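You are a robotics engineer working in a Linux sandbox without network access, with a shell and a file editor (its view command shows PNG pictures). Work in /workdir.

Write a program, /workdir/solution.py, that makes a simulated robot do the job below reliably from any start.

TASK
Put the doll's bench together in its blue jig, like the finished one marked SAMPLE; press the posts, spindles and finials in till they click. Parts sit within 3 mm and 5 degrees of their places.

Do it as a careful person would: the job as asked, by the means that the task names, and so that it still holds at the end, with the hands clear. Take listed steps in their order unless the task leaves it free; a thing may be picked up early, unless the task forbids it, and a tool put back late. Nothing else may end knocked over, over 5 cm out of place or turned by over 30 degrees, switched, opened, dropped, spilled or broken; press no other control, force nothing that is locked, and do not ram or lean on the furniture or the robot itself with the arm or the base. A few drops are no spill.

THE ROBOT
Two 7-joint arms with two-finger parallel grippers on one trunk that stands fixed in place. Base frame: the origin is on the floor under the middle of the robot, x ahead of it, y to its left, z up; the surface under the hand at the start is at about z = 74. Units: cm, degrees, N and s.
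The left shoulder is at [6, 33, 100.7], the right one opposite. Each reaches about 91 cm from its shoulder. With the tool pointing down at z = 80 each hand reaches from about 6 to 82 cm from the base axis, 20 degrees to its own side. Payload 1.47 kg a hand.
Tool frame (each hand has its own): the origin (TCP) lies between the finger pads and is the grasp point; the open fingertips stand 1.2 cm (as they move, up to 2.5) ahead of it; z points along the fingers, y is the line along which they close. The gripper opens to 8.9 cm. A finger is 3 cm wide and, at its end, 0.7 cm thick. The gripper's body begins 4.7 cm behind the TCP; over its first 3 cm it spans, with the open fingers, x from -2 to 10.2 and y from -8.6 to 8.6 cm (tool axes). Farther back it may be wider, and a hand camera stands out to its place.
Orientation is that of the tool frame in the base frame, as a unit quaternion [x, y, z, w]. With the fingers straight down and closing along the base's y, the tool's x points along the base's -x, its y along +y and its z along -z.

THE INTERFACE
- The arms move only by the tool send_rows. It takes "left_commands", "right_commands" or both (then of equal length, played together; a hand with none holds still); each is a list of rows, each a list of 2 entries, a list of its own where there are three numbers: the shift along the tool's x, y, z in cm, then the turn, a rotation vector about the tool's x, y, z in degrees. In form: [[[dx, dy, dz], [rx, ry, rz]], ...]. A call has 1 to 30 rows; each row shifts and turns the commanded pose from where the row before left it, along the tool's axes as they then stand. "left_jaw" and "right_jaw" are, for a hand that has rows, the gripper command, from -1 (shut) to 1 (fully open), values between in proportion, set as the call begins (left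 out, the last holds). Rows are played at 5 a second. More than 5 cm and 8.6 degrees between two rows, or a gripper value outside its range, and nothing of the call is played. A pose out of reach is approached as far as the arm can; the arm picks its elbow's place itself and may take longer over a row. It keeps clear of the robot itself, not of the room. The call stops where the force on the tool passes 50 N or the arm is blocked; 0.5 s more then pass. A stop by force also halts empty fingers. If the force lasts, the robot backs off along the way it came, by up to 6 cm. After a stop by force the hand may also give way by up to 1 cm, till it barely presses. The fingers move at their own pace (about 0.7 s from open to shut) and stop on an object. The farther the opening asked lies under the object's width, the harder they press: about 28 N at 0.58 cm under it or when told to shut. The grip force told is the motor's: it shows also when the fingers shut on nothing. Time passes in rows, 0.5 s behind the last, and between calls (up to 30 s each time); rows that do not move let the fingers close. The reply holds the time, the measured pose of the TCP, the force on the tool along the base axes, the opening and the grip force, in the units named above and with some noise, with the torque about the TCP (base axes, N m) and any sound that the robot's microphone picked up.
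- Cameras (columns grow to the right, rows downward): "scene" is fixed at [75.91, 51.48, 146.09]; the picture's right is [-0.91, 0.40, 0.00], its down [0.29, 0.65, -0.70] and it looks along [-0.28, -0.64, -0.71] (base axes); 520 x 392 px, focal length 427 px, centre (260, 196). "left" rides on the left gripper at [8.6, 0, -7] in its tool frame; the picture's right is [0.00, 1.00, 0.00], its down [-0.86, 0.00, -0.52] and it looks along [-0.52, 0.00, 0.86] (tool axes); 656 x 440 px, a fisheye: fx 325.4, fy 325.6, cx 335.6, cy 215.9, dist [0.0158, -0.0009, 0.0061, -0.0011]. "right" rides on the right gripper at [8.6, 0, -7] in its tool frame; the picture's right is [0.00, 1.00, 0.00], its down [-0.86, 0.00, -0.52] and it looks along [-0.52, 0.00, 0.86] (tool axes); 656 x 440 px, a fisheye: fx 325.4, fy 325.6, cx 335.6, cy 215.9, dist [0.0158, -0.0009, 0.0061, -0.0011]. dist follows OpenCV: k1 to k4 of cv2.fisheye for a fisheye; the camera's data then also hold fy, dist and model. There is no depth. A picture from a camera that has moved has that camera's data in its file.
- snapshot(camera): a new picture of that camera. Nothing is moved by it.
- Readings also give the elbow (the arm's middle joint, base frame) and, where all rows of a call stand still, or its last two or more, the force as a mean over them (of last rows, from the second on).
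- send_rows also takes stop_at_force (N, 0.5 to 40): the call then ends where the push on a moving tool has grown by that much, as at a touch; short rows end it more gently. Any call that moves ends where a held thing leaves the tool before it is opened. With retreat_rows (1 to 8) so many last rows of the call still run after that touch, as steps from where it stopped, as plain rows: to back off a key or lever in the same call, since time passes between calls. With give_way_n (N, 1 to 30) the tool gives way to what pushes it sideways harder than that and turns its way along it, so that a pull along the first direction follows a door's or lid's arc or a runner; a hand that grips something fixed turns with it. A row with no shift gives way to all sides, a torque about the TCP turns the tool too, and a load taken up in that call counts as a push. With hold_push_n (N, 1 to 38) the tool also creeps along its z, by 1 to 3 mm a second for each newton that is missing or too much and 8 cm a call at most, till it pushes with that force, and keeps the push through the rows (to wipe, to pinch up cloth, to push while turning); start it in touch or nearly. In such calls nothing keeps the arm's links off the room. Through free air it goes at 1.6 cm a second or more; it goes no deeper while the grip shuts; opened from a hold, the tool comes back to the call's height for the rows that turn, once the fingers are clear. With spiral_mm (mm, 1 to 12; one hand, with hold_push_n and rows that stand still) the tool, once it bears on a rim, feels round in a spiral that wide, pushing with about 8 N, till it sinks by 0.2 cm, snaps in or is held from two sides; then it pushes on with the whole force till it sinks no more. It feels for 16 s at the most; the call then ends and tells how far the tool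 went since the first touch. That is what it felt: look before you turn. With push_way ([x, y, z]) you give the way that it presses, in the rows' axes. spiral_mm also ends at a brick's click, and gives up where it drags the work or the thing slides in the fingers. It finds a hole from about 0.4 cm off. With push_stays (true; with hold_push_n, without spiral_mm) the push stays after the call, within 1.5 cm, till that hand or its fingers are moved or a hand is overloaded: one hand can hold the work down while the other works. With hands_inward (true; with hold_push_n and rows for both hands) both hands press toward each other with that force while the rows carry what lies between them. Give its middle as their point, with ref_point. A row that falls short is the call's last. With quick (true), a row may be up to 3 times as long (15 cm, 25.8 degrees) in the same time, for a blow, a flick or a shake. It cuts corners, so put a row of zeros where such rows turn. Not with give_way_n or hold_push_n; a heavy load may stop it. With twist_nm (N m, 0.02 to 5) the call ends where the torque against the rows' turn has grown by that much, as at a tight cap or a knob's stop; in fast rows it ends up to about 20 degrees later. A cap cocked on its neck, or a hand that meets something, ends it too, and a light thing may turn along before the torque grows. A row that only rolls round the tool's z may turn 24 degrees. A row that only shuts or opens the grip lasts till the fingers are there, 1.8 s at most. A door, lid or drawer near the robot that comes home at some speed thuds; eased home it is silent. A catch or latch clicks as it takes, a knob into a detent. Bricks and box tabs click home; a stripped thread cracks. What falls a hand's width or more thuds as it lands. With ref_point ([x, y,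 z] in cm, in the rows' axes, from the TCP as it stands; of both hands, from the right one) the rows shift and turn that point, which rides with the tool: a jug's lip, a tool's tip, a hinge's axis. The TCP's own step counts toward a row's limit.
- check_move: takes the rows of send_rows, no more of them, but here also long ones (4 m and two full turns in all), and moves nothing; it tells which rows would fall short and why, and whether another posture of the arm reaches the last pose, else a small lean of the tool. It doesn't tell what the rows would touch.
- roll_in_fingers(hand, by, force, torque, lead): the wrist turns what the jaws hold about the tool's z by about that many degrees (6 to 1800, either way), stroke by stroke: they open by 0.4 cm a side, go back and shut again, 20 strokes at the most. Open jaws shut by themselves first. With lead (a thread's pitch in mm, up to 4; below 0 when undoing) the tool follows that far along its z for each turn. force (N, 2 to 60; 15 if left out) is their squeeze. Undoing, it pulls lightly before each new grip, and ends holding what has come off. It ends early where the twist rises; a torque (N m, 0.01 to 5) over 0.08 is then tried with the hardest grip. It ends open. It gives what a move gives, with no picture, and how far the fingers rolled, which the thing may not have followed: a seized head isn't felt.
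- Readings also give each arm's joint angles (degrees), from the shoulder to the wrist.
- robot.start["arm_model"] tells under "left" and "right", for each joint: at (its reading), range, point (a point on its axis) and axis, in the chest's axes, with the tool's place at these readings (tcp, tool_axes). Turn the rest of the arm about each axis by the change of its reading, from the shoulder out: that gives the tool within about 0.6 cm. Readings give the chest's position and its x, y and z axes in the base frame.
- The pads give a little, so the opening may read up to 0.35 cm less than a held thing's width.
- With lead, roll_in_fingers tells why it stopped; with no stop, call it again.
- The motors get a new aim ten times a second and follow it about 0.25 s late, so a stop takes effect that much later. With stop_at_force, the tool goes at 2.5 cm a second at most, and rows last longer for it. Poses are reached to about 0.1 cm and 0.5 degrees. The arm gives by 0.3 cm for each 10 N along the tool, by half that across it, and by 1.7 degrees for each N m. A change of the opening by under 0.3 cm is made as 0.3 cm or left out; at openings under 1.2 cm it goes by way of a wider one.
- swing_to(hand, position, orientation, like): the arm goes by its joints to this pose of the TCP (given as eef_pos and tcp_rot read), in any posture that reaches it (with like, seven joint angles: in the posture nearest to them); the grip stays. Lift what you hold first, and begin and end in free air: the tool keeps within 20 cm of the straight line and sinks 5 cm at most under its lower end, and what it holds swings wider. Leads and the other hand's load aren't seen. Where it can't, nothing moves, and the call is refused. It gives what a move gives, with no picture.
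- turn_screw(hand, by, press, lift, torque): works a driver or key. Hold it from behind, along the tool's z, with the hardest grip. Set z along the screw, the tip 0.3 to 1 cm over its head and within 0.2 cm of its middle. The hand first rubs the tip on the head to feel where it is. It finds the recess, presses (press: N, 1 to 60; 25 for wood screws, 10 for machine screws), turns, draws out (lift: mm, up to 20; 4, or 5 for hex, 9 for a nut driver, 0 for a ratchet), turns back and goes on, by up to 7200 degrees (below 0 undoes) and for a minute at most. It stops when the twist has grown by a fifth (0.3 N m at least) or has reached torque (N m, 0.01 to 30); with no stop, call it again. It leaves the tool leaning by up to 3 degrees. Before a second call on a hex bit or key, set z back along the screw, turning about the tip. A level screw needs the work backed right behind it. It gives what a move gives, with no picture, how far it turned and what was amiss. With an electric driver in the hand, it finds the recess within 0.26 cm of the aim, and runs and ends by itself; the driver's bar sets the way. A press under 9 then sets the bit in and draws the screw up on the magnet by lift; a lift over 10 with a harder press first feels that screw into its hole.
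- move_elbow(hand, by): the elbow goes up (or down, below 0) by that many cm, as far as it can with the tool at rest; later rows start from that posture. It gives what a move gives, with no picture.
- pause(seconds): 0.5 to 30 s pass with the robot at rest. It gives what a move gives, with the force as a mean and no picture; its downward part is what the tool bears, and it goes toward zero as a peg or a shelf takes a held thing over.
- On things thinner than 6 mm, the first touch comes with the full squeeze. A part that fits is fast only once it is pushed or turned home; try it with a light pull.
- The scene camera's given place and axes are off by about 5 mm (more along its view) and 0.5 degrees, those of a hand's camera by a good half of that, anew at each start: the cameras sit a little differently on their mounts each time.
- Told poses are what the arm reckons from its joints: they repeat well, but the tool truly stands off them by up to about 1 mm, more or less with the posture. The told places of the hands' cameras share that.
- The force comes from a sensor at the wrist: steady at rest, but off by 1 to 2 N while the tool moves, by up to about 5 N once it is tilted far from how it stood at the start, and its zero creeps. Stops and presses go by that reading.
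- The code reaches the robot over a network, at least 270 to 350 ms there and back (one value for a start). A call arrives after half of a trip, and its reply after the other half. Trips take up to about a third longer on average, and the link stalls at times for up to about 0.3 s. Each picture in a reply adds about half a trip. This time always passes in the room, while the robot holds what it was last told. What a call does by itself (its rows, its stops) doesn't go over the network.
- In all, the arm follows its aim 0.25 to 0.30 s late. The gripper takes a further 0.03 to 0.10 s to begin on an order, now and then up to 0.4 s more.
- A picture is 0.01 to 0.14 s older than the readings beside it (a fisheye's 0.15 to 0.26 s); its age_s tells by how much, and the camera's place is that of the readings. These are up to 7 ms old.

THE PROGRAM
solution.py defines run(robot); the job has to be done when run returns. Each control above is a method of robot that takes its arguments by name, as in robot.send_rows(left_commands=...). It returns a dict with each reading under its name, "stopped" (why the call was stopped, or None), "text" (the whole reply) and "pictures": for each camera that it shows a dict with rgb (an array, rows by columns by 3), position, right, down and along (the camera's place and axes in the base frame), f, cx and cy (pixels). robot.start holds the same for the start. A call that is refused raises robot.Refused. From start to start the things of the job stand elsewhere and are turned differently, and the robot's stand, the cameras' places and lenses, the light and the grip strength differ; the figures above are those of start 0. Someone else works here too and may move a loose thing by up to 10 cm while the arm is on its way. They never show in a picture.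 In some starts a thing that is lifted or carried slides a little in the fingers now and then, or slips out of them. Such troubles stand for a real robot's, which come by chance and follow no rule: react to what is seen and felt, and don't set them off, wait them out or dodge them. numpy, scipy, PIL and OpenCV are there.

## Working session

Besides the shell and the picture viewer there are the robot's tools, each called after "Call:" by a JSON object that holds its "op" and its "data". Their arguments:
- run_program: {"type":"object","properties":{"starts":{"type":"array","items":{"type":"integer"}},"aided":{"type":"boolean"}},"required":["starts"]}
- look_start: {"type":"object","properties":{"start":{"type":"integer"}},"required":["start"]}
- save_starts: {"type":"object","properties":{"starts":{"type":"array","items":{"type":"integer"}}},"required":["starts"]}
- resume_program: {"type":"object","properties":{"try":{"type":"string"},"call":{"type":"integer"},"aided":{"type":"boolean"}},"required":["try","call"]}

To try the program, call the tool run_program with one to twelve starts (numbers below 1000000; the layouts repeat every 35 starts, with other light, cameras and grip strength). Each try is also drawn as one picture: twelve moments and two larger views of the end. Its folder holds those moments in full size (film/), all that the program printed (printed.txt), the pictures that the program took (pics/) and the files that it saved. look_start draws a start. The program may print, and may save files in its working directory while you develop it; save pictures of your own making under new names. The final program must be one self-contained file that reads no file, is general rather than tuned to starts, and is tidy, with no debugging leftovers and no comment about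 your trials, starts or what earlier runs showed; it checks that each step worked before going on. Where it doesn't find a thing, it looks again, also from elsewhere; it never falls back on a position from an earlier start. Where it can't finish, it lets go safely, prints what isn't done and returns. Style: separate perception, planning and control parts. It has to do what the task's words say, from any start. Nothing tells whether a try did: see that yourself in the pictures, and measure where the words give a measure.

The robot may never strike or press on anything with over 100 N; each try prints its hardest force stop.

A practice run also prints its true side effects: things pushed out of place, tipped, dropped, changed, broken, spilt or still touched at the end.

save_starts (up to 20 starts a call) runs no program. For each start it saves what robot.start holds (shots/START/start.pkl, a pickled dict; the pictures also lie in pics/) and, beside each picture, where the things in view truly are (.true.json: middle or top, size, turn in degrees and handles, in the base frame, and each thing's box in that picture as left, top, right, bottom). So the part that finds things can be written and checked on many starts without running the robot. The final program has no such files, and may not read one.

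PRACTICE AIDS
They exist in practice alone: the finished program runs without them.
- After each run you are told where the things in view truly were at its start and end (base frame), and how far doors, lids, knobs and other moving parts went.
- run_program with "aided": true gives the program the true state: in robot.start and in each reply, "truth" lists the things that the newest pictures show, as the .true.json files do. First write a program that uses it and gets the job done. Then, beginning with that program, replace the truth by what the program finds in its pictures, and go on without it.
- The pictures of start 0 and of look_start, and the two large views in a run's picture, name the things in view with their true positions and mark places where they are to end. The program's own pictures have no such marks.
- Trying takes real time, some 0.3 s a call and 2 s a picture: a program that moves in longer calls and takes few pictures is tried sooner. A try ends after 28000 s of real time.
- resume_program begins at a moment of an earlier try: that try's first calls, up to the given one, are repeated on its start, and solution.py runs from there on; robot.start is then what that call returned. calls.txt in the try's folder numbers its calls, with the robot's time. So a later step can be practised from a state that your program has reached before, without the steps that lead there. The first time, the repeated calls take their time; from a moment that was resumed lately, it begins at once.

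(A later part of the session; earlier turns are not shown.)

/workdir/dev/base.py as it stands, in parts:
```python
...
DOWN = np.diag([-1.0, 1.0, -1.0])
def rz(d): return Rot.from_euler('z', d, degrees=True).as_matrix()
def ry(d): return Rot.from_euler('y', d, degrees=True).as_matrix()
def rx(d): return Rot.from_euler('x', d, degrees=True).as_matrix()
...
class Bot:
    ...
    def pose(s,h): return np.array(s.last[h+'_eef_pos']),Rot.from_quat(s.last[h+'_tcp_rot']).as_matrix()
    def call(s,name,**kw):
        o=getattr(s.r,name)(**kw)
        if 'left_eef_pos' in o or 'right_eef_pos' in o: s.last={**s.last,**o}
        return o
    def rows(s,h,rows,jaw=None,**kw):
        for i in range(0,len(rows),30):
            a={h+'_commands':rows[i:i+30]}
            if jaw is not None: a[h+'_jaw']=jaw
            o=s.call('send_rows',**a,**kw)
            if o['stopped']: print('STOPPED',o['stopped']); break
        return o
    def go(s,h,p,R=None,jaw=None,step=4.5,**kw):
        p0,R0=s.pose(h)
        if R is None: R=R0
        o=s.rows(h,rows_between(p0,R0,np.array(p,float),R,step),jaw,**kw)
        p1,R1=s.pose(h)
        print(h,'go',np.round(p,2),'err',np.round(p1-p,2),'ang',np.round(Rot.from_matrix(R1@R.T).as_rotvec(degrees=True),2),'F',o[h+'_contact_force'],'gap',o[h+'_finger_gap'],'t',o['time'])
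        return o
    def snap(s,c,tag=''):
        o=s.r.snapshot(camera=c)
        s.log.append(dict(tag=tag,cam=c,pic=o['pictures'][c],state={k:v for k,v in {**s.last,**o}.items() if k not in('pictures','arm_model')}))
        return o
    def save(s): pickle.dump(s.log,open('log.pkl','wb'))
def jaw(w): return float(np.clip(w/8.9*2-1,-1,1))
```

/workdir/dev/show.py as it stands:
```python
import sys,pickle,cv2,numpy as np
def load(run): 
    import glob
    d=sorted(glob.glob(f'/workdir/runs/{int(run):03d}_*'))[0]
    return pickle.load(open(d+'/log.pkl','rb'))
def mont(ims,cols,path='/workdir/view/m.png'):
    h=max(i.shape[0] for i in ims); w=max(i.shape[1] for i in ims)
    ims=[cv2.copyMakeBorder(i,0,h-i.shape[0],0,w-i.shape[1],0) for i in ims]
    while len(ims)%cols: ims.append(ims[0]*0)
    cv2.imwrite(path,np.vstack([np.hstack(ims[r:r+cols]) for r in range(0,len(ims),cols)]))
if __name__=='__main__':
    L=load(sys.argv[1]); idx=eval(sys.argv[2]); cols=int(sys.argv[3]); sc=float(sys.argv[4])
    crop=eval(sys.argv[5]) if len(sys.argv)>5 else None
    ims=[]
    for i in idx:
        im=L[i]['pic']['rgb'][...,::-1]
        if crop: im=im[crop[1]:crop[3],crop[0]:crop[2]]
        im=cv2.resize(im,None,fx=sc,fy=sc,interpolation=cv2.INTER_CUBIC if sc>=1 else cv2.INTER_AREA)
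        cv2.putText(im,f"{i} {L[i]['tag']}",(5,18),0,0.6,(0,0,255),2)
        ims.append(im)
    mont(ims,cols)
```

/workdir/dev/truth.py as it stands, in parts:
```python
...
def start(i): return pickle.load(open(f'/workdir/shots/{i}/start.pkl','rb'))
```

```bash
cd /workdir && cat > dev/kin.py <<'E'
def axis_turn(axis, angle):
    x, y, z = axis
    K = np.array([[0, -z, y], [z, 0, -x], [-y, x, 0]])
    return np.eye(3) + np.sin(angle)[..., None, None] * K + (1 - np.cos(angle))[..., None, None] * (K @ K)
class Chain:
    def __init__(s, m, chest, axes):
        A=np.array(axes,float).T; chest=np.array(chest,float)
        s.at=np.radians(m['at']); s.lo,s.hi=np.radians(m['range']).T
        s.point=np.array(m['point'])@A.T+chest
        s.axis=np.array(m['axis'])@A.T; s.axis/=np.linalg.norm(s.axis,axis=1,keepdims=True)
        s.tcp=A@m['tcp']+chest; u,_,v=np.linalg.svd(A@np.array(m['tool_axes']).T); s.R=u@v
    def fk(s,q):
        n=len(q); R=np.tile(np.eye(3),(n,1,1)); t=np.zeros((n,3)); P=np.zeros((n,7,3)); A=np.zeros((n,7,3))
        for j in range(7):
            P[:,j]=R@s.point[j]+t; A[:,j]=R@s.axis[j]
            R=R@axis_turn(s.axis[j],q[:,j]-s.at[j]); t=P[:,j]-R@s.point[j]
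        return R@s.tcp+t,R@s.R,P,A
    def ik(s,p,R,q,iters=40,margin=6):
        q=q.copy(); lo=s.lo+np.radians(margin); hi=s.hi-np.radians(margin)
        for it in range(iters):
            pp,RR,P,A=s.fk(q)
            e=np.concatenate([(p-pp)/30,Rot.from_matrix(R@RR.transpose(0,2,1)).as_rotvec()],1)
            J=np.concatenate([np.cross(A,pp[:,None]-P)/30,A],2).transpose(0,2,1)
            d=(J.transpose(0,2,1)@np.linalg.solve(J@J.transpose(0,2,1)+1e-3*np.eye(6),e[...,None]))[...,0]
            d*=np.minimum(1,0.4/np.maximum(np.abs(d).max(1,keepdims=True),1e-9))
            q=np.clip(q+d,lo,hi)
        return q,np.linalg.norm(e,axis=1)*30
def tool(yaw,lean,roll=0):
    return rz(yaw)@ry(-lean)@rx(roll)@DOWN
E
cat > dev/e2.py <<'E'
def run(robot):
    b=Bot(robot)
    def J(h): print('   q',b.last[h+'_joint angles'],b.last[h+'_elbow'],b.last.get(h+" joints allow a turn about the tool's z of"))
    # gripper shape: left held in front of right camera
    b.go('left',[42,10,97],tool(0,0)); J('left')
    b.go('right',[42,-14,97],tool(90,50)); J('right')
    for w in (8.9,5,2.5,0):
        b.rows('left',[Z]*5,jaw(w)); print(b.last['left_finger_gap']); b.snap('right','side%g'%w); b.snap('left','own%g'%w)
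    b.go('left',[42,10,97],tool(90,0)); J('left')
    for w in (0,2.5,5,8.9):
        b.rows('left',[Z]*5,jaw(w)); print(b.last['left_finger_gap']); b.snap('right','front%g'%w)
    b.go('right',[42,-24,97],tool(90,50)); J('right')
    # seat
    b.go('left',[43.4,0.6,84],tool(103,0)); J('left')
    b.snap('left','seat')
    b.go('left',[43.4,0.6,76.6],tool(103,0),stop_at_force=5); J('left')
    o=b.rows('left',[Z]*5,-1); print(o['text'])
    b.go('left',[43.4,0.6,100],tool(103,0)); b.snap('left','seatheld')
    o=b.go('left',[43.4,5,100],tool(90,-80)); J('left')
    b.snap('right','under')
    b.go('right',[43,-12,100],tool(90,59)); J('right')
    b.snap('right','under'); b.snap('scene')
    b.go('right',[42,-24,97],tool(90,50)); J('right')
    b.go('left',[43.4,0.6,100],tool(103,0))
    b.go('left',[36,10,80],tool(90,0))
    b.go('left',[36,10,75],tool(90,0),stop_at_force=5)
    b.rows('left',[Z]*5,1)
    b.go('left',[36,10,95],tool(90,0))
    # rail
    b.go('left',[73.4,8.2,90],tool(99,-35),jaw=jaw(4)); J('left')
    b.go('left',[73.4,8.2,77],tool(99,-35),stop_at_force=5); J('left')
    b.snap('left','rail')
    o=b.rows('left',[Z]*5,-1); print(o['text'])
    b.go('left',[73.4,8.2,90],tool(99,-35)); b.snap('left','railheld')
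    b.go('left',[43.4,8,100],tool(90,-115)); J('left')
    b.go('right',[43,-10,100],tool(90,59)); J('right')
    b.snap('right','under'); b.snap('scene')
    b.save()
E
cat dev/base.py dev/kin.py dev/e2.py > solution.py
```

```text
(no output)
```

Call:
{"op": "run_program", "data": {"starts": [0]}}

```text
start 0: the program ran to its end; ended at 80 s after 51 calls; force stops 0; side effects: settle rail is still touched; picture: runs/004_start0/film.png
truly, at the start (base frame, cm): blue leg jig middle [62.5, -8.0, 76.7], turned -90.0 degrees; doll bench leg middle [55.0, 24.2, 79.4], turned -90.0 degrees; doll bench leg middle [55.0, 19.8, 79.4], turned -90.0 degrees; doll bench leg middle [55.0, 15.4, 79.4], turned -90.0 degrees; doll bench leg middle [55.0, 11.0, 79.4], turned -90.0 degrees; doll bench seat middle [43.4, 0.6, 75.4], turned 103.0 degrees; crest rail middle [73.7, 6.2, 76.3], turned -81.0 degrees; pale back spindle middle [68.0, -25.5, 79.6], turned -90.0 degrees; pale back spindle middle [68.0, -29.9, 79.6], turned -90.0 degrees; pale back spindle middle [68.0, -34.3, 79.6], turned -90.0 degrees; pale back spindle middle [68.0, -38.7, 79.6], turned -90.0 degrees; pale back spindle middle [68.0, -43.1, 79.6], turned -90.0 degrees; thick back post middle [68.0, 21.0, 79.6], turned -90.0 degrees; thick back post middle [68.0, 15.0, 79.6], turned -90.0 degrees; acorn finial middle [56.5, -40.4, 75.7], turned -115.0 degrees; acorn finial middle [49.0, -17.4, 75.7], turned -109.0 degrees
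truly, at the end (base frame, cm): blue leg jig middle [62.5, -8.0, 76.7], turned -90.0 degrees; doll bench leg middle [55.0, 24.2, 79.4], turned -90.0 degrees; doll bench leg middle [55.0, 19.8, 79.4], turned -90.0 degrees; doll bench leg middle [55.0, 15.4, 79.4], turned -90.0 degrees; doll bench leg middle [55.0, 11.0, 79.4], turned -90.0 degrees; doll bench seat middle [36.0, 9.8, 74.8], turned 90.0 degrees; crest rail middle [43.4, 6.2, 101.8], turned -89.0 degrees; pale back spindle middle [68.0, -25.5, 79.6], turned -90.0 degrees; pale back spindle middle [68.0, -29.9, 79.6], turned -90.0 degrees; pale back spindle middle [68.0, -34.3, 79.6], turned -90.0 degrees; pale back spindle middle [68.0, -38.7, 79.6], turned -90.0 degrees; pale back spindle middle [68.0, -43.1, 79.6], turned -90.0 degrees; thick back post middle [68.0, 21.0, 79.6], turned -90.0 degrees; thick back post middle [68.0, 15.0, 79.6], turned -90.0 degrees; acorn finial middle [56.5, -40.4, 75.7], turned -115.0 degrees; acorn finial middle [49.0, -17.4, 75.7], turned -109.0 degrees
[ 43.4   0.6 100. ] err [ 0.01 -0.03  0.  ] ang [-0.16 -0.02 -0.09] F [0.4, -0.2, -0.5] gap 5.88 t 51.0
left go [36 10 80] err [-0.08 -0.03  0.02] ang [-0.08  0.08  0.08] F [0.0, 0.1, -0.5] gap 5.88 t 53.0
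STOPPED stopped in row 2 (left hand): the force on the tool changed by as much as was asked; the commanded pose now lies on the row's line, as far along as the tool got
left go [36 10 75] err [-0.1   0.    1.63] ang [0.   0.16 0.08] F [0.3, -0.3, -0.4] gap 5.81 t 55.6
left go [36 10 95] err [-0.08  0.    0.02] ang [0.   0.16 0.16] F [0.5, -0.7, 0.3] gap 8.83 t 59.7
left go [73.4  8.2 90. ] err [ 0.08 -0.15  0.14] ang [ 0.03 -0.32 -0.31] F [-0.3, 0.3, 0.7] gap 4.03 t 63.1
   q [14.1, 45.5, -3.8, 69.1, 42.0, 59.1, -89.9] [29.88, 27.42, 117.5] [90.0, -270.0]
STOPPED stopped in row 3 (left hand): the force on the tool changed by as much as was asked; the commanded pose now lies on the row's line, as far along as the tool got
left go [73.4  8.2 77. ] err [0.05 0.04 0.87] ang [ 0.06 -0.07  0.21] F [-0.4, 0.1, 1.5] gap 4.03 t 69.3
   q [12.3, 55.7, 0.2, 70.9, 44.9, 48.7, -97.6] [32.47, 27.2, 112.91] [120.0, -280.0]
time: 72.0
left_eef_pos: [73.34, 8.21, 77.95]
left_tcp_rot: [0.726, -0.619, 0.229, 0.194]
left_contact_force: [-0.2, 0.3, 3.0]
left_mean force: [-0.41, 0.52, 2.33]
left_wrist_torque: [0.0, -0.03, 0.03]
left_finger_gap: 1.61
left_grasp_force: 27.9
left_joint angles: [12.4, 55.4, 0.2, 71.4, 45.0, 48.6, -97.6]
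left_elbow: [32.51, 27.21, 112.99]
right_eef_pos: [43.9, -17.12, 98.49]
right_tcp_rot: [-0.491, 0.807, 0.231, 0.232]
right_contact_force: [-0.4, 0.2, 0.2]
right_mean force: [-0.44, 0.22, 0.18]
right_wrist_torque: [-0.03, -0.04, -0.03]
right_finger_gap: 8.88
right_grasp_force: 0.0
right_joint angles: [110.4, -115.7, -57.6, 139.5, -76.5, 92.3, -175.2]
right_elbow: [19.82, -57.3, 90.5]
left joints allow a turn about the tool's z of: [120.0, -280.0]
chest position: [0.02, -0.0, 100.69]
chest axes: [[1.0, 0.0, 0.0001], [0.0, 1.0, 0.0], [-0.0001, 0.0, 1.0]]
left go [73.4  8.2 90. ] err [ 0.1  -0.03  0.02] ang [-0.01 -0.15  0.24] F [0.0, 0.2, 0.5] gap 1.61 t 73.7
left go [ 43.4   8.  100. ] err [0.02 0.1  0.02] ang [ 0.04  0.17 -0.27] F [-0.7, 1.3, -0.1] gap 1.61 t 78.0
   q [-18.4, 23.6, 18.0, 138.0, 94.5, 107.4, -159.1] [22.0, 36.6, 125.49] [10.0, -330.0]
right go [ 43 -10 100] err [ 0.8  -6.86 -1.43] ang [-18.88  12.52 -22.13] F [-0.1, 0.0, 0.1] gap 8.88 t 79.0
   q [110.5, -115.9, -57.7, 139.7, -76.4, 91.9, -175.5] [19.8, -57.29, 90.41] [360.0, 0.0]
```

```bash
cd /workdir && grep -E "go |   q|STOP|^[0-9]" runs/004_start0/printed.txt | head -40; python3 dev/show.py 4 "[0,4,6,8,9,10,11,7,5]" 3 1
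```

```text
left go [42 10 97] err [0.   0.02 0.03] ang [0.11 0.   0.  ] F [0.1, -0.3, 0.8] gap 8.88 t 1.3
   q [42.3, -8.1, -9.3, 125.2, -1.6, 62.9, -146.2] [7.31, 33.0, 130.4] [30.0, -320.0]
right go [ 42 -14  97] err [ 2.12 -3.17  1.34] ang [-10.84  10.93 -23.43] F [0.1, 0.5, 0.0] gap 8.88 t 4.2
   q [110.7, -115.8, -57.6, 139.1, -76.7, 92.7, -175.4] [19.89, -57.2, 90.51] [360.0, 0.0]
8.88
4.99
2.47
0.0
left go [42 10 97] err [-0.01  0.04  0.  ] ang [-0.08 -0.08  0.08] F [0.2, 0.3, 0.1] gap 0.0 t 19.4
   q [35.3, -8.1, -2.7, 125.4, -0.4, 62.7, -57.1] [7.03, 32.6, 130.39] [120.0, -230.0]
0.0
2.47
4.99
8.88
right go [ 42 -24  97] err [2.13 6.78 1.36] ang [-10.91  11.07 -23.55] F [-0.1, 0.2, 0.2] gap 8.88 t 30.7
   q [110.8, -115.6, -57.6, 139.0, -76.6, 92.8, -175.3] [19.9, -57.31, 90.62] [360.0, 0.0]
left go [43.4  0.6 84. ] err [ 0.   -0.05  0.02] ang [0.16 0.02 0.24] F [0.7, -0.3, 0.6] gap 8.88 t 32.3
   q [39.3, 14.6, 1.7, 121.0, -0.7, 44.7, -35.2] [15.48, 25.01, 127.69] [180.0, -220.0]
left go [43.4  0.6 76.6] err [-0.03  0.07 -0.03] ang [0.07 0.09 0.24] F [-0.1, 0.0, -0.1] gap 8.88 t 36.6
   q [40.9, 23.4, 0.0, 123.0, -0.1, 33.7, -35.8] [18.41, 22.19, 125.5] [180.0, -250.0]
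left go [ 43.4   0.6 100. ] err [-0.19 -0.19 -0.68] ang [ 0.28  1.09 -0.25] F [-0.1, -0.1, -1.4] gap 5.88 t 40.9
left go [ 43.4   5.  100. ] err [0.08 0.01 0.12] ang [-0.08 -0.38 -0.21] F [-1.1, 1.4, -0.5] gap 5.88 t 44.4
   q [33.8, -2.5, -25.4, 140.3, 88.7, 76.3, -137.6] [10.09, 32.9, 130.2] [30.0, -310.0]
right go [ 43 -12 100] err [ 1.04 -5.05 -1.52] ang [-19.76  12.93 -22.68] F [-0.1, 0.2, 0.2] gap 8.88 t 45.9
   q [111.0, -115.3, -57.5, 139.0, -76.5, 92.6, -175.0] [20.01, -57.31, 90.7] [360.0, 0.0]
right go [ 42 -24  97] err [1.9  6.88 1.49] ang [-10.89  11.04 -23.49] F [-0.2, 0.2, 0.5] gap 8.88 t 47.9
   q [110.7, -115.4, -57.5, 139.3, -76.4, 92.6, -175.0] [19.91, -57.3, 90.7] [360.0, 0.0]
left go [ 43.4   0.6 100. ] err [ 0.01 -0.03  0.  ] ang [-0.16 -0.02 -0.09] F [0.4, -0.2, -0.5] gap 5.88 t 51.0
left go [36 10 80] err [-0.08 -0.03  0.02] ang [-0.08  0.08  0.08] F [0.0, 0.1, -0.5] gap 5.88 t 53.0
STOPPED stopped in row 2 (left hand): the force on the tool changed by as much as was asked; the commanded pose now lies on the row's line, as far along as the tool got
left go [36 10 75] err [-0.1   0.    1.63] ang [0.   0.16 0.08] F [0.3, -0.3, -0.4] gap 5.81 t 55.6
left go [36 10 95] err [-0.08  0.    0.02] ang [0.   0.16 0.16] F [0.5, -0.7, 0.3] gap 8.83 t 59.7
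left go [73.4  8.2 90. ] err [ 0.08 -0.15  0.14] ang [ 0.03 -0.32 -0.31] F [-0.3, 0.3, 0.7] gap 4.03 t 63.1
   q [14.1, 45.5, -3.8, 69.1, 42.0, 59.1, -89.9] [29.88, 27.42, 117.5] [90.0, -270.0]
STOPPED stopped in row 3 (left hand): the force on the tool changed by as much as was asked; the commanded pose now lies on the row's line, as far along as the tool got
left go [73.4  8.2 77. ] err [0.05 0.04 0.87] ang [ 0.06 -0.07  0.21] F [-0.4, 0.1, 1.5] gap 4.03 t 69.3
   q [12.3, 55.7, 0.2, 70.9, 44.9, 48.7, -97.6] [32.47, 27.2, 112.91] [120.0, -280.0]
left go [73.4  8.2 90. ] err [ 0.1  -0.03  0.02] ang [-0.01 -0.15  0.24] F [0.0, 0.2, 0.5] gap 1.61 t 73.7
left go [ 43.4   8.  100. ] err [0.02 0.1  0.02] ang [ 0.04  0.17 -0.27] F [-0.7, 1.3, -0.1] gap 1.61 t 78.0
   q [-18.4, 23.6, 18.0, 138.0, 94.5, 107.4, -159.1] [22.0, 36.6, 125.49] [10.0, -330.0]
```

View /workdir/view/m.png

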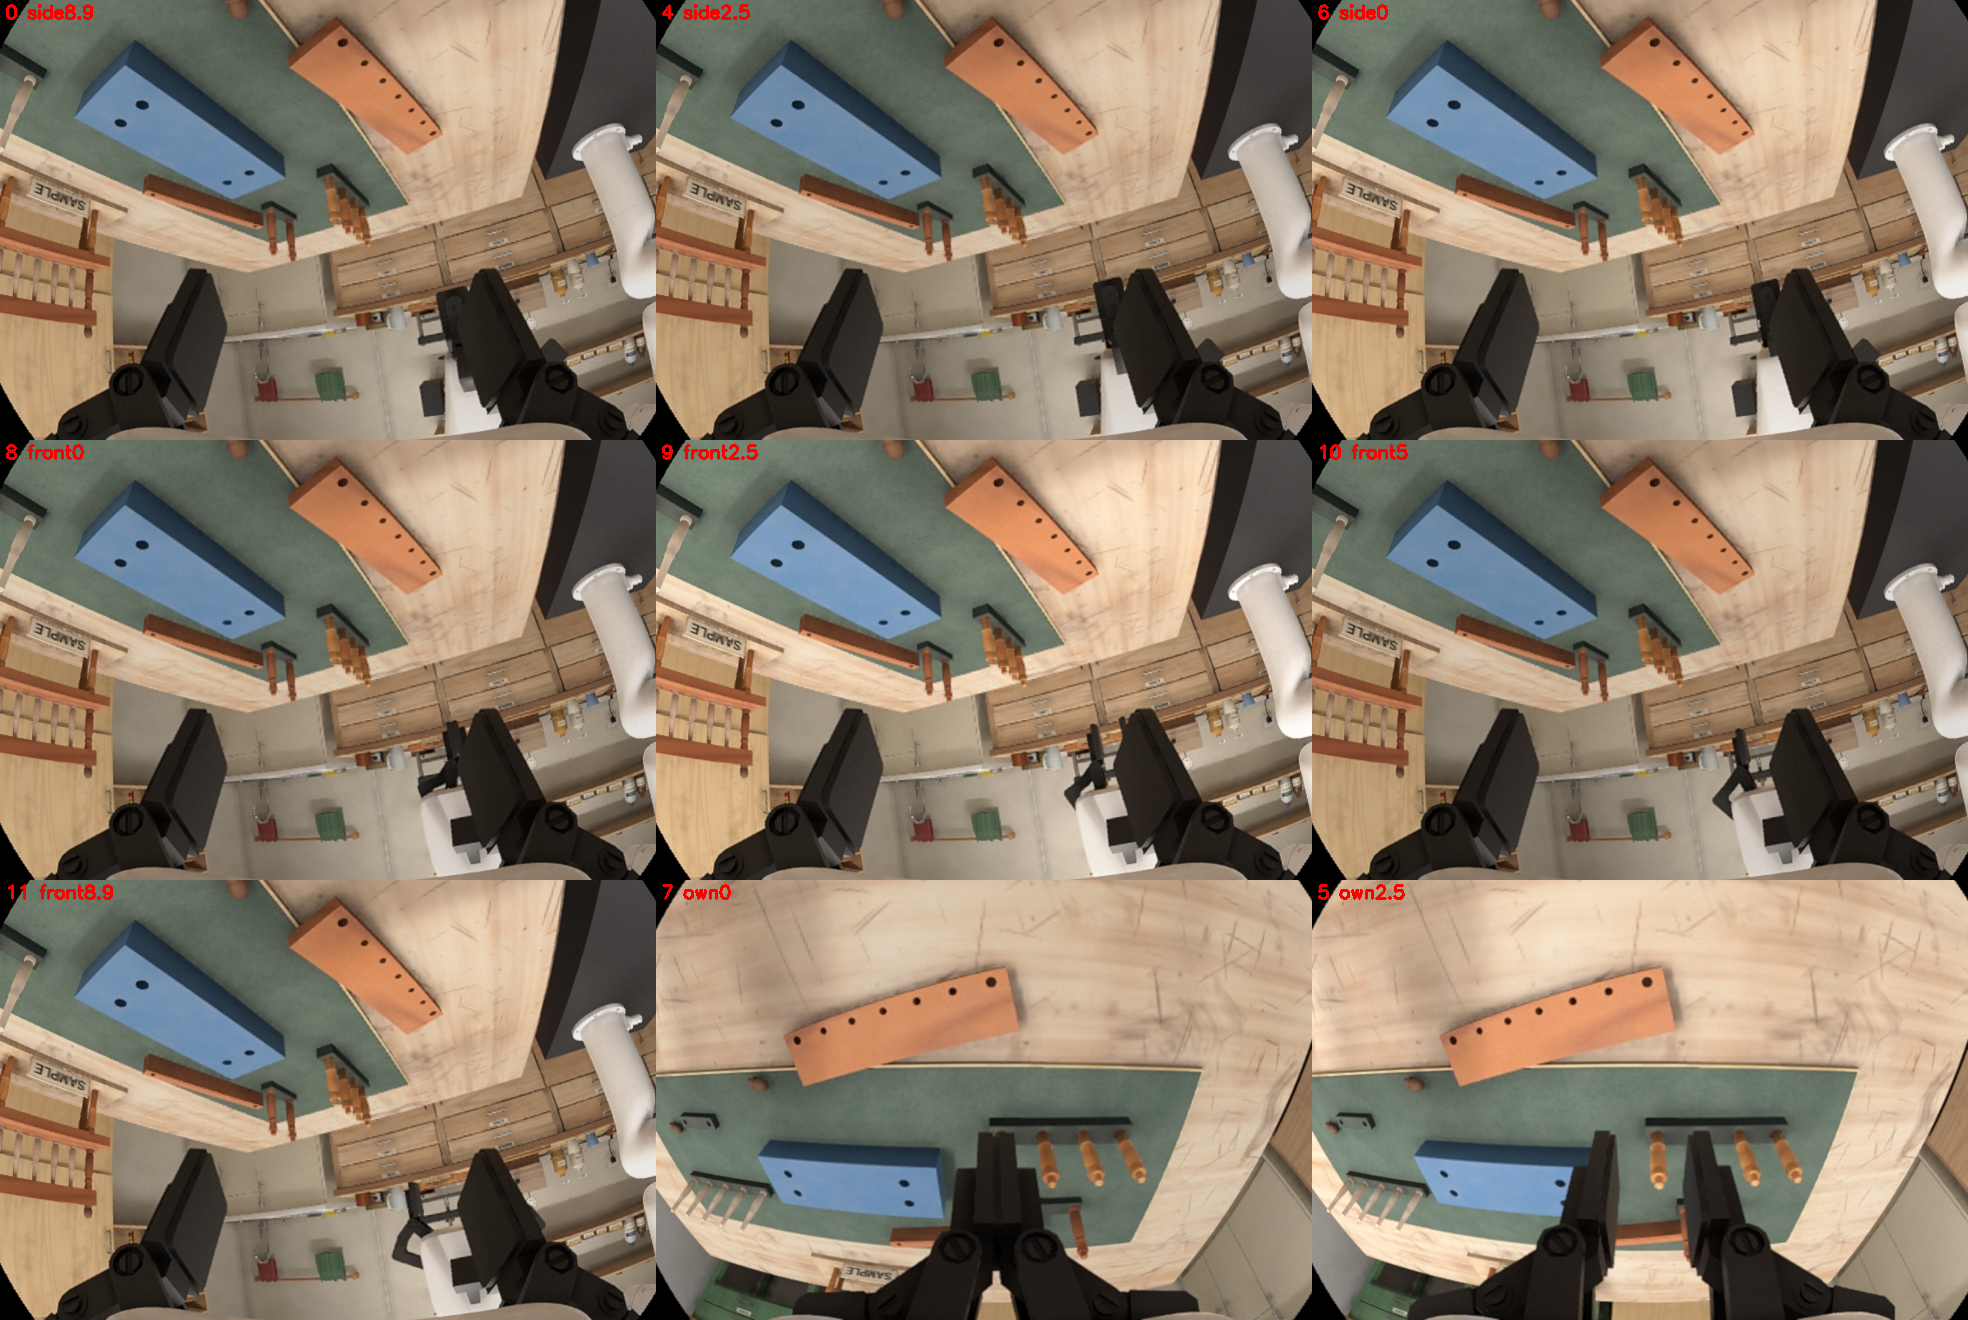

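```bash
cd /workdir && cat >> dev/kin.py <<'E'
def plan(b,h,p,R):
    ch=Chain(b.r.start['arm_model'][h],b.r.start['chest position'],b.r.start['chest axes'])
    S=ch.point[0]; az=np.degrees(np.arctan2(p[1]-S[1],p[0]-S[0]))*ch.axis[0][2]
    seeds=np.radians([[az,15,0,100,j5,60,j7] for j5 in (-80,0,80) for j7 in (-120,0,120)])
    q,e=ch.ik(np.tile(p,(9,1)),np.tile(R,(9,1,1)),seeds,60)
    c=e*100+np.abs(q[:,2])+0.5*np.abs(q[:,4])+0.2*np.abs(q[:,6])
    i=np.argmin(c); return np.degrees(q[i]),e[i]
def swing(b,h,p,R):
    p=np.array(p,float); q,e=plan(b,h,p,R); t0=b.last['time']
    try: o=b.call('swing_to',hand=h,position=p.tolist(),orientation=Rot.from_matrix(R).as_quat().tolist(),like=q.tolist())
    except b.r.Refused as x:
        print('REFUSED',x,np.round(q),e); return
    p1,R1=b.pose(h)
    print(h,'swing',p,'err',np.round(p1-p,2),np.round(Rot.from_matrix(R1@R.T).as_rotvec(degrees=True),2),'ik',np.round(q),round(e,2),'got',np.round(o[h+'_joint angles']),'dt',round(o['time']-t0,1),o['stopped'])
def tool2(az,lean,spin=0):
    return rz(az)@ry(-lean)@rz(spin)@DOWN
E
cat > dev/e2.py <<'E'
def run(robot):
    b=Bot(robot)
    def J(h): print('   q',b.last[h+'_joint angles'],b.last[h+'_elbow'],b.last.get(h+" joints allow a turn about the tool's z of"))
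    b.go('left',[42,10,97],tool(0,0)); J('left')
    swing(b,'right',[42,-6,91],tool2(90,115,180))
    for w in (8.9,5,2.5,0):
        b.rows('left',[Z]*5,jaw(w)); b.snap('right','side%g'%w)
    b.go('left',[42,10,97],tool(90,0)); J('left')
    for w in (0,2.5,5,8.9):
        b.rows('left',[Z]*5,jaw(w)); b.snap('right','front%g'%w)
    b.go('right',[42,-20,95]); J('right')
    # seat
    b.go('left',[43.4,0.6,84],tool(103,0)); J('left')
    b.go('left',[43.4,0.6,76.6],tool(103,0),stop_at_force=5); J('left')
    o=b.rows('left',[Z]*5,-1)
    b.go('left',[43.4,0.6,105],tool(103,0)); b.snap('left','seatheld')
    o=b.go('left',[43.4,5,108],tool(90,-80)); J('left')
    b.go('right',[43,-8,97],tool2(90,125,180)); J('right')
    b.snap('right','under')
    b.go('right',[42,-20,95]); J('right')
    b.go('left',[43.4,0.6,100],tool(103,0))
    b.go('left',[36,10,80],tool(90,0))
    b.go('left',[36,10,75],tool(90,0),stop_at_force=5)
    b.rows('left',[Z]*5,1)
    b.go('left',[36,10,95],tool(90,0))
    # rail
    b.go('left',[73.4,8.2,90],tool(99,-35),jaw=jaw(4)); J('left')
    b.go('left',[73.4,8.2,78.2],tool(99,-35),stop_at_force=5); J('left')
    b.snap('left','rail')
    o=b.rows('left',[Z]*5,-1)
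    b.go('left',[73.4,8.2,90],tool(99,-35)); b.snap('left','railheld')
    b.go('left',[43.4,8,108],tool(90,-115)); J('left')
    b.go('right',[43,-6,99],tool2(90,125,180)); J('right')
    b.snap('right','under'); b.snap('scene')
    b.save()
E
cat dev/base.py dev/kin.py dev/e2.py > solution.py
```

```text
(no output)
```

Call:
{"op": "run_program", "data": {"starts": [0]}}

```text
start 0: the program ran to its end; ended at 81 s after 44 calls; force stops 0; side effects: settle rail is still touched; picture: runs/005_start0/film.png
truly, at the start (base frame, cm): blue leg jig middle [62.5, -8.0, 76.7], turned -90.0 degrees; doll bench leg middle [55.0, 24.2, 79.4], turned -90.0 degrees; doll bench leg middle [55.0, 19.8, 79.4], turned -90.0 degrees; doll bench leg middle [55.0, 15.4, 79.4], turned -90.0 degrees; doll bench leg middle [55.0, 11.0, 79.4], turned -90.0 degrees; doll bench seat middle [43.4, 0.6, 75.4], turned 103.0 degrees; crest rail middle [73.7, 6.2, 76.3], turned -81.0 degrees; pale back spindle middle [68.0, -25.5, 79.6], turned -90.0 degrees; pale back spindle middle [68.0, -29.9, 79.6], turned -90.0 degrees; pale back spindle middle [68.0, -34.3, 79.6], turned -90.0 degrees; pale back spindle middle [68.0, -38.7, 79.6], turned -90.0 degrees; pale back spindle middle [68.0, -43.1, 79.6], turned -90.0 degrees; thick back post middle [68.0, 21.0, 79.6], turned -90.0 degrees; thick back post middle [68.0, 15.0, 79.6], turned -90.0 degrees; acorn finial middle [56.5, -40.4, 75.7], turned -115.0 degrees; acorn finial middle [49.0, -17.4, 75.7], turned -109.0 degrees
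truly, at the end (base frame, cm): blue leg jig middle [62.5, -8.0, 76.7], turned -90.0 degrees; doll bench leg middle [55.0, 24.2, 79.4], turned -90.0 degrees; doll bench leg middle [55.0, 19.8, 79.4], turned -90.0 degrees; doll bench leg middle [55.0, 15.4, 79.4], turned -90.0 degrees; doll bench leg middle [55.0, 11.0, 79.4], turned -90.0 degrees; doll bench seat middle [44.3, 6.6, 74.8], turned 90.0 degrees; crest rail middle [43.4, 6.0, 109.8], turned -91.0 degrees; pale back spindle middle [68.0, -25.5, 79.6], turned -90.0 degrees; pale back spindle middle [68.0, -29.9, 79.6], turned -90.0 degrees; pale back spindle middle [68.0, -34.3, 79.6], turned -90.0 degrees; pale back spindle middle [68.0, -38.7, 79.6], turned -90.0 degrees; pale back spindle middle [68.0, -43.1, 79.6], turned -90.0 degrees; thick back post middle [68.0, 21.0, 79.6], turned -90.0 degrees; thick back post middle [68.0, 15.0, 79.6], turned -90.0 degrees; acorn finial middle [56.5, -40.4, 75.7], turned -160.0 degrees; acorn finial middle [49.0, -17.4, 75.7], turned -147.0 degrees
s the tool got
left go [43.4  0.6 76.6] err [-0.04  0.05  0.25] ang [ 0.07  0.09 -0.09] F [0.5, 0.1, 1.1] gap 8.88 t 32.7
   q [41.1, 23.1, -0.3, 122.9, 0.2, 34.1, -36.4] [18.31, 22.3, 125.59] [180.0, -250.0]
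STOPPED stopped in row 3 (left hand): the held thing left the tool; the commanded pose is now the measured one
left go [ 43.4   0.6 105. ] err [ -0.16   0.16 -18.09] ang [ 0.21  0.27 -0.18] F [0.2, 0.2, -0.2] gap 0.0 t 37.6
left go [ 43.4   5.  108. ] err [ 0.06 -0.03  0.06] ang [ 0.21 -0.24  0.09] F [-0.7, 1.0, 0.5] gap 0.0 t 41.2
   q [31.5, -12.8, -21.4, 137.7, 84.1, 72.7, -124.6] [5.61, 35.49, 130.4] [50.0, -300.0]
right go [43 -8 97] err [-0.01  0.04  0.02] ang [-0.23 -0.    0.  ] F [0.3, -0.7, 0.6] gap 8.88 t 45.6
   q [104.6, -99.2, -109.6, 138.1, 41.2, 46.8, -145.3] [18.02, -59.5, 94.29] [340.0, -40.0]
right go [ 42 -20  95] err [ 0.06 -0.07 -0.03] ang [-0.11  0.03 -0.11] F [0.2, -0.7, 1.0] gap 8.88 t 47.7
   q [89.1, -89.6, -116.4, 136.3, 34.1, 65.9, -136.5] [10.2, -62.39, 98.58] [340.0, -60.0]
left go [ 43.4   0.6 100. ] err [-0.03 -0.03  0.04] ang [-0.02  0.16  0.07] F [0.2, 0.1, 0.5] gap 0.0 t 50.7
left go [36 10 80] err [ 0.04  0.03 -0.08] ang [-0.   -0.16 -0.16] F [0.0, -0.2, 0.0] gap 0.0 t 52.8
STOPPED stopped in row 2 (left hand): the force on the tool changed by as much as was asked; the commanded pose now lies on the row's line, as far along as the tool got
left go [36 10 75] err [-0.05  0.    1.46] ang [-0.   -0.16 -0.16] F [-0.1, 0.1, 1.7] gap 0.0 t 55.4
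left go [36 10 95] err [-0.12 -0.04 -0.03] ang [ 0.16 -0.   -0.08] F [0.4, -0.2, 0.2] gap 8.88 t 59.6
left go [73.4  8.2 90. ] err [ 0.15 -0.03  0.21] ang [-0.24 -0.14  0.05] F [-0.3, 0.4, 0.5] gap 3.96 t 63.1
   q [8.3, 45.5, 5.3, 69.5, 35.2, 56.8, -86.9] [30.2, 29.01, 117.51] [120.0, -270.0]
left go [73.4  8.2 78.2] err [-0.08  0.14 -0.2 ] ang [ 0.05  0.37 -0.02] F [-0.5, -0.2, 0.6] gap 3.96 t 69.5
   q [8.7, 55.6, 5.8, 71.4, 39.2, 47.4, -95.1] [32.71, 28.39, 112.98] [120.0, -280.0]
left go [73.4  8.2 90. ] err [-0.05 -0.02 -0.05] ang [ 0.34 -0.02  0.03] F [-0.4, 0.5, 0.1] gap 1.61 t 74.2
left go [ 43.4   8.  108. ] err [-0.1   0.04 -0.13] ang [-0.07 -0.2   0.16] F [-0.8, 1.6, -0.5] gap 1.61 t 77.8
   q [-22.9, 8.8, 23.2, 141.7, 101.4, 108.6, -148.2] [15.31, 34.71, 128.9] [20.0, -320.0]
right go [43 -6 99] err [-0.09  0.04  0.  ] ang [-0.09 -0.14  0.07] F [0.1, -1.4, 0.7] gap 8.88 t 79.5
   q [107.3, -100.3, -106.0, 139.0, 44.2, 42.7, -146.5] [19.31, -58.82, 94.0] [340.0, -40.0]
```

```bash
cd /workdir && head -8 runs/005_start0/printed.txt; python3 dev/show.py 5 "[0,3,4,5,7,8,10,11,12]" 3 1
```

```text
left go [42 10 97] err [0.   0.01 0.01] ang [0.11 0.   0.  ] F [0.0, -0.2, 0.6] gap 8.88 t 1.3
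   q [42.3, -8.1, -9.3, 125.2, -1.6, 62.9, -146.2] [7.31, 33.0, 130.4] [30.0, -320.0]
REFUSED it found no way there; nothing moved [-17.  73.  27. 114. -98. -89.  -1.] 1.6898708656137357e-06
left go [42 10 97] err [-0.01  0.02  0.03] ang [-0.08 -0.08 -0.08] F [-0.3, 0.1, -0.3] gap 0.0 t 15.3
   q [35.3, -8.1, -2.7, 125.3, -0.4, 62.7, -57.2] [7.0, 32.6, 130.39] [120.0, -230.0]
right go [ 42 -20  95] err [-0.05  0.    0.  ] ang [ 0.   -0.11 -0.11] F [-0.7, 0.5, 0.1] gap 8.88 t 27.0
   q [89.2, -35.3, -60.5, 134.3, -32.8, 68.4, -132.7] [10.4, -47.89, 126.1] [330.0, -60.0]
left go [43.4  0.6 84. ] err [ 0.04  0.02 -0.06] ang [0.16 0.02 0.24] F [0.2, -0.5, 0.7] gap 8.88 t 28.7
```

View /workdir/view/m.png

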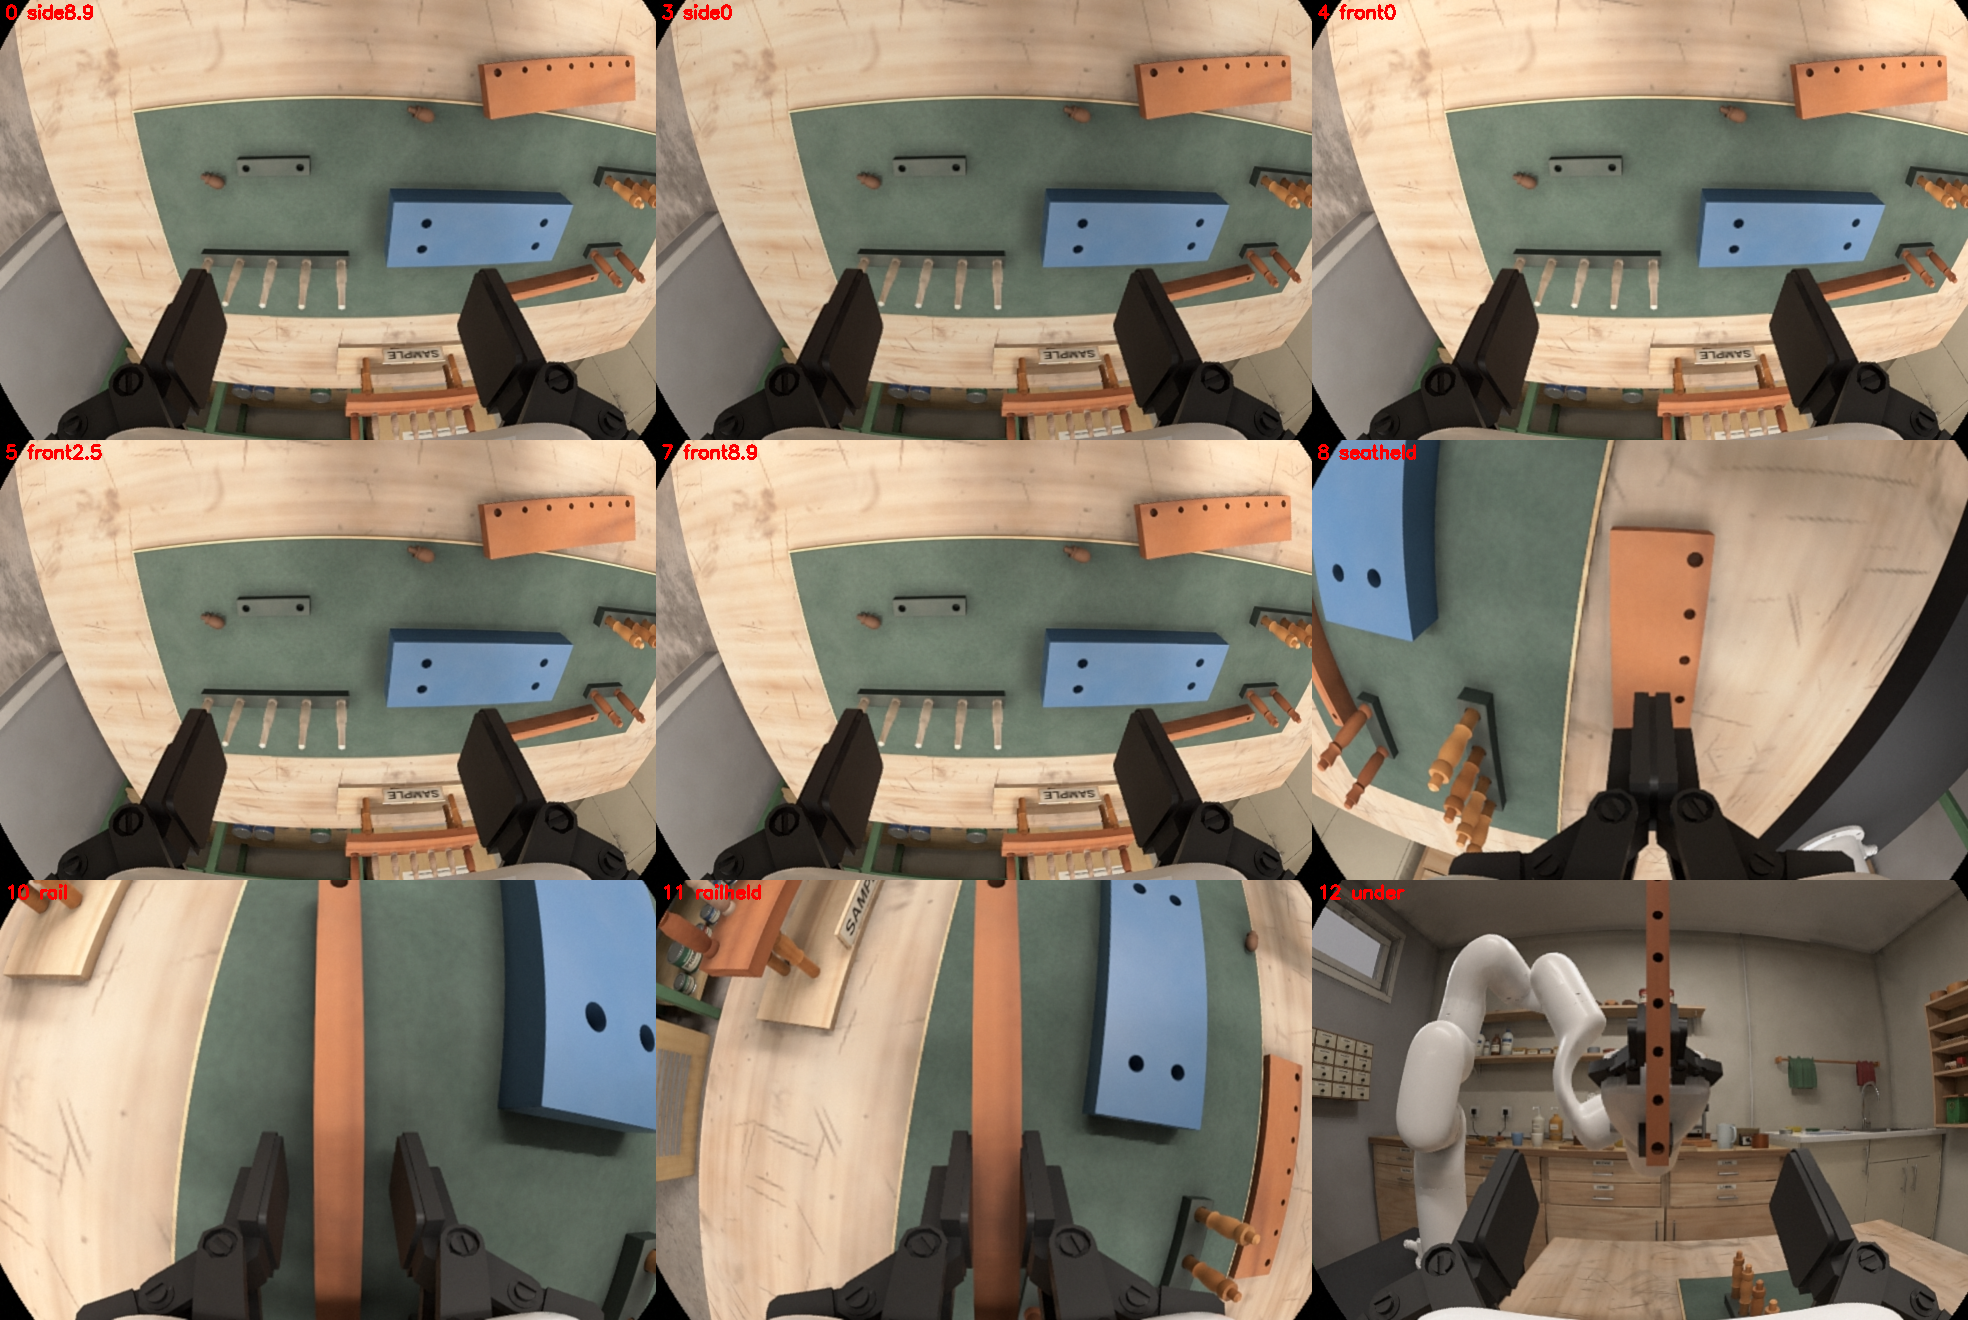

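```bash
cd /workdir && cat > dev/e2.py <<'E'
def run(robot):
    b=Bot(robot)
    def J(h): print('   q',b.last[h+'_joint angles'])
    b.go('left',[42,10,100],tool(0,0))
    b.go('right',[42,-20,95])
    b.go('right',[42,-8,97],tool2(90,121,180)); J('right')
    for w in (8.9,0):
        b.rows('left',[Z]*5,jaw(w)); b.snap('right','side%g'%w)
    b.go('left',[42,10,100],tool(90,0)); J('left')
    b.snap('right','front')
    b.go('left',[42,10,100],tool(180,0)); b.snap('right','side')
    b.go('left',[42,10,100],tool(260,0)); b.go('left',[42,10,100],tool(270,0)); J('left')
    for w in (0,2.5,8.9):
        b.rows('left',[Z]*5,jaw(w)); b.snap('right','front%g'%w)
    b.go('left',[42,10,100],tool(180,0))
    b.go('right',[42,-22,97])
    # seat
    b.go('left',[43.4,0.6,84],tool(103,0),jaw=jaw(7.5)); J('left')
    b.go('left',[43.4,0.6,76.4],tool(103,0),stop_at_force=5); J('left')
    o=b.rows('left',[Z]*5,-1)
    b.go('left',[43.4,0.6,105],tool(103,0)); b.snap('left','seatheld')
    o=b.go('left',[43.4,5,108],tool(90,-85)); J('left')
    b.go('right',[43,-9,102],tool2(90,125,180)); J('right')
    b.snap('right','under')
    b.go('right',[42,-25,97]); J('right')
    b.go('left',[43.4,0.6,100],tool(103,0))
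    b.go('left',[36,10,80],tool(90,0))
    b.go('left',[36,10,75],tool(90,0),stop_at_force=5)
    b.rows('left',[Z]*5,1)
    b.go('left',[36,10,95],tool(90,0))
    # leg
    R=tool(20,15)
    b.go('left',[55,11,92],R,jaw=jaw(3.5)); J('left')
    b.go('left',[55,11,82.5],R); b.snap('left','leg')
    o=b.rows('left',[Z]*5,-1);print(o['left_finger_gap'])
    b.go('left',[55,11,84.5],R,step=1); b.go('left',[55,11,88],R); b.snap('left','legheld')
    b.go('left',[60.65,0.2,87],R); b.snap('left','legover')
    for z in np.arange(86.2,81.9,-0.5):
        o=b.go('left',[60.65,0.2,z],R,stop_at_force=6)
        if o['stopped']: break
    b.snap('left','legin')
    b.rows('left',[Z]*5,jaw(3.5))
    b.go('left',[60.65,0.2,92],R); b.snap('left','legdone')
    b.save()
E
cat dev/base.py dev/kin.py dev/e2.py > solution.py
```

```text
(no output)
```

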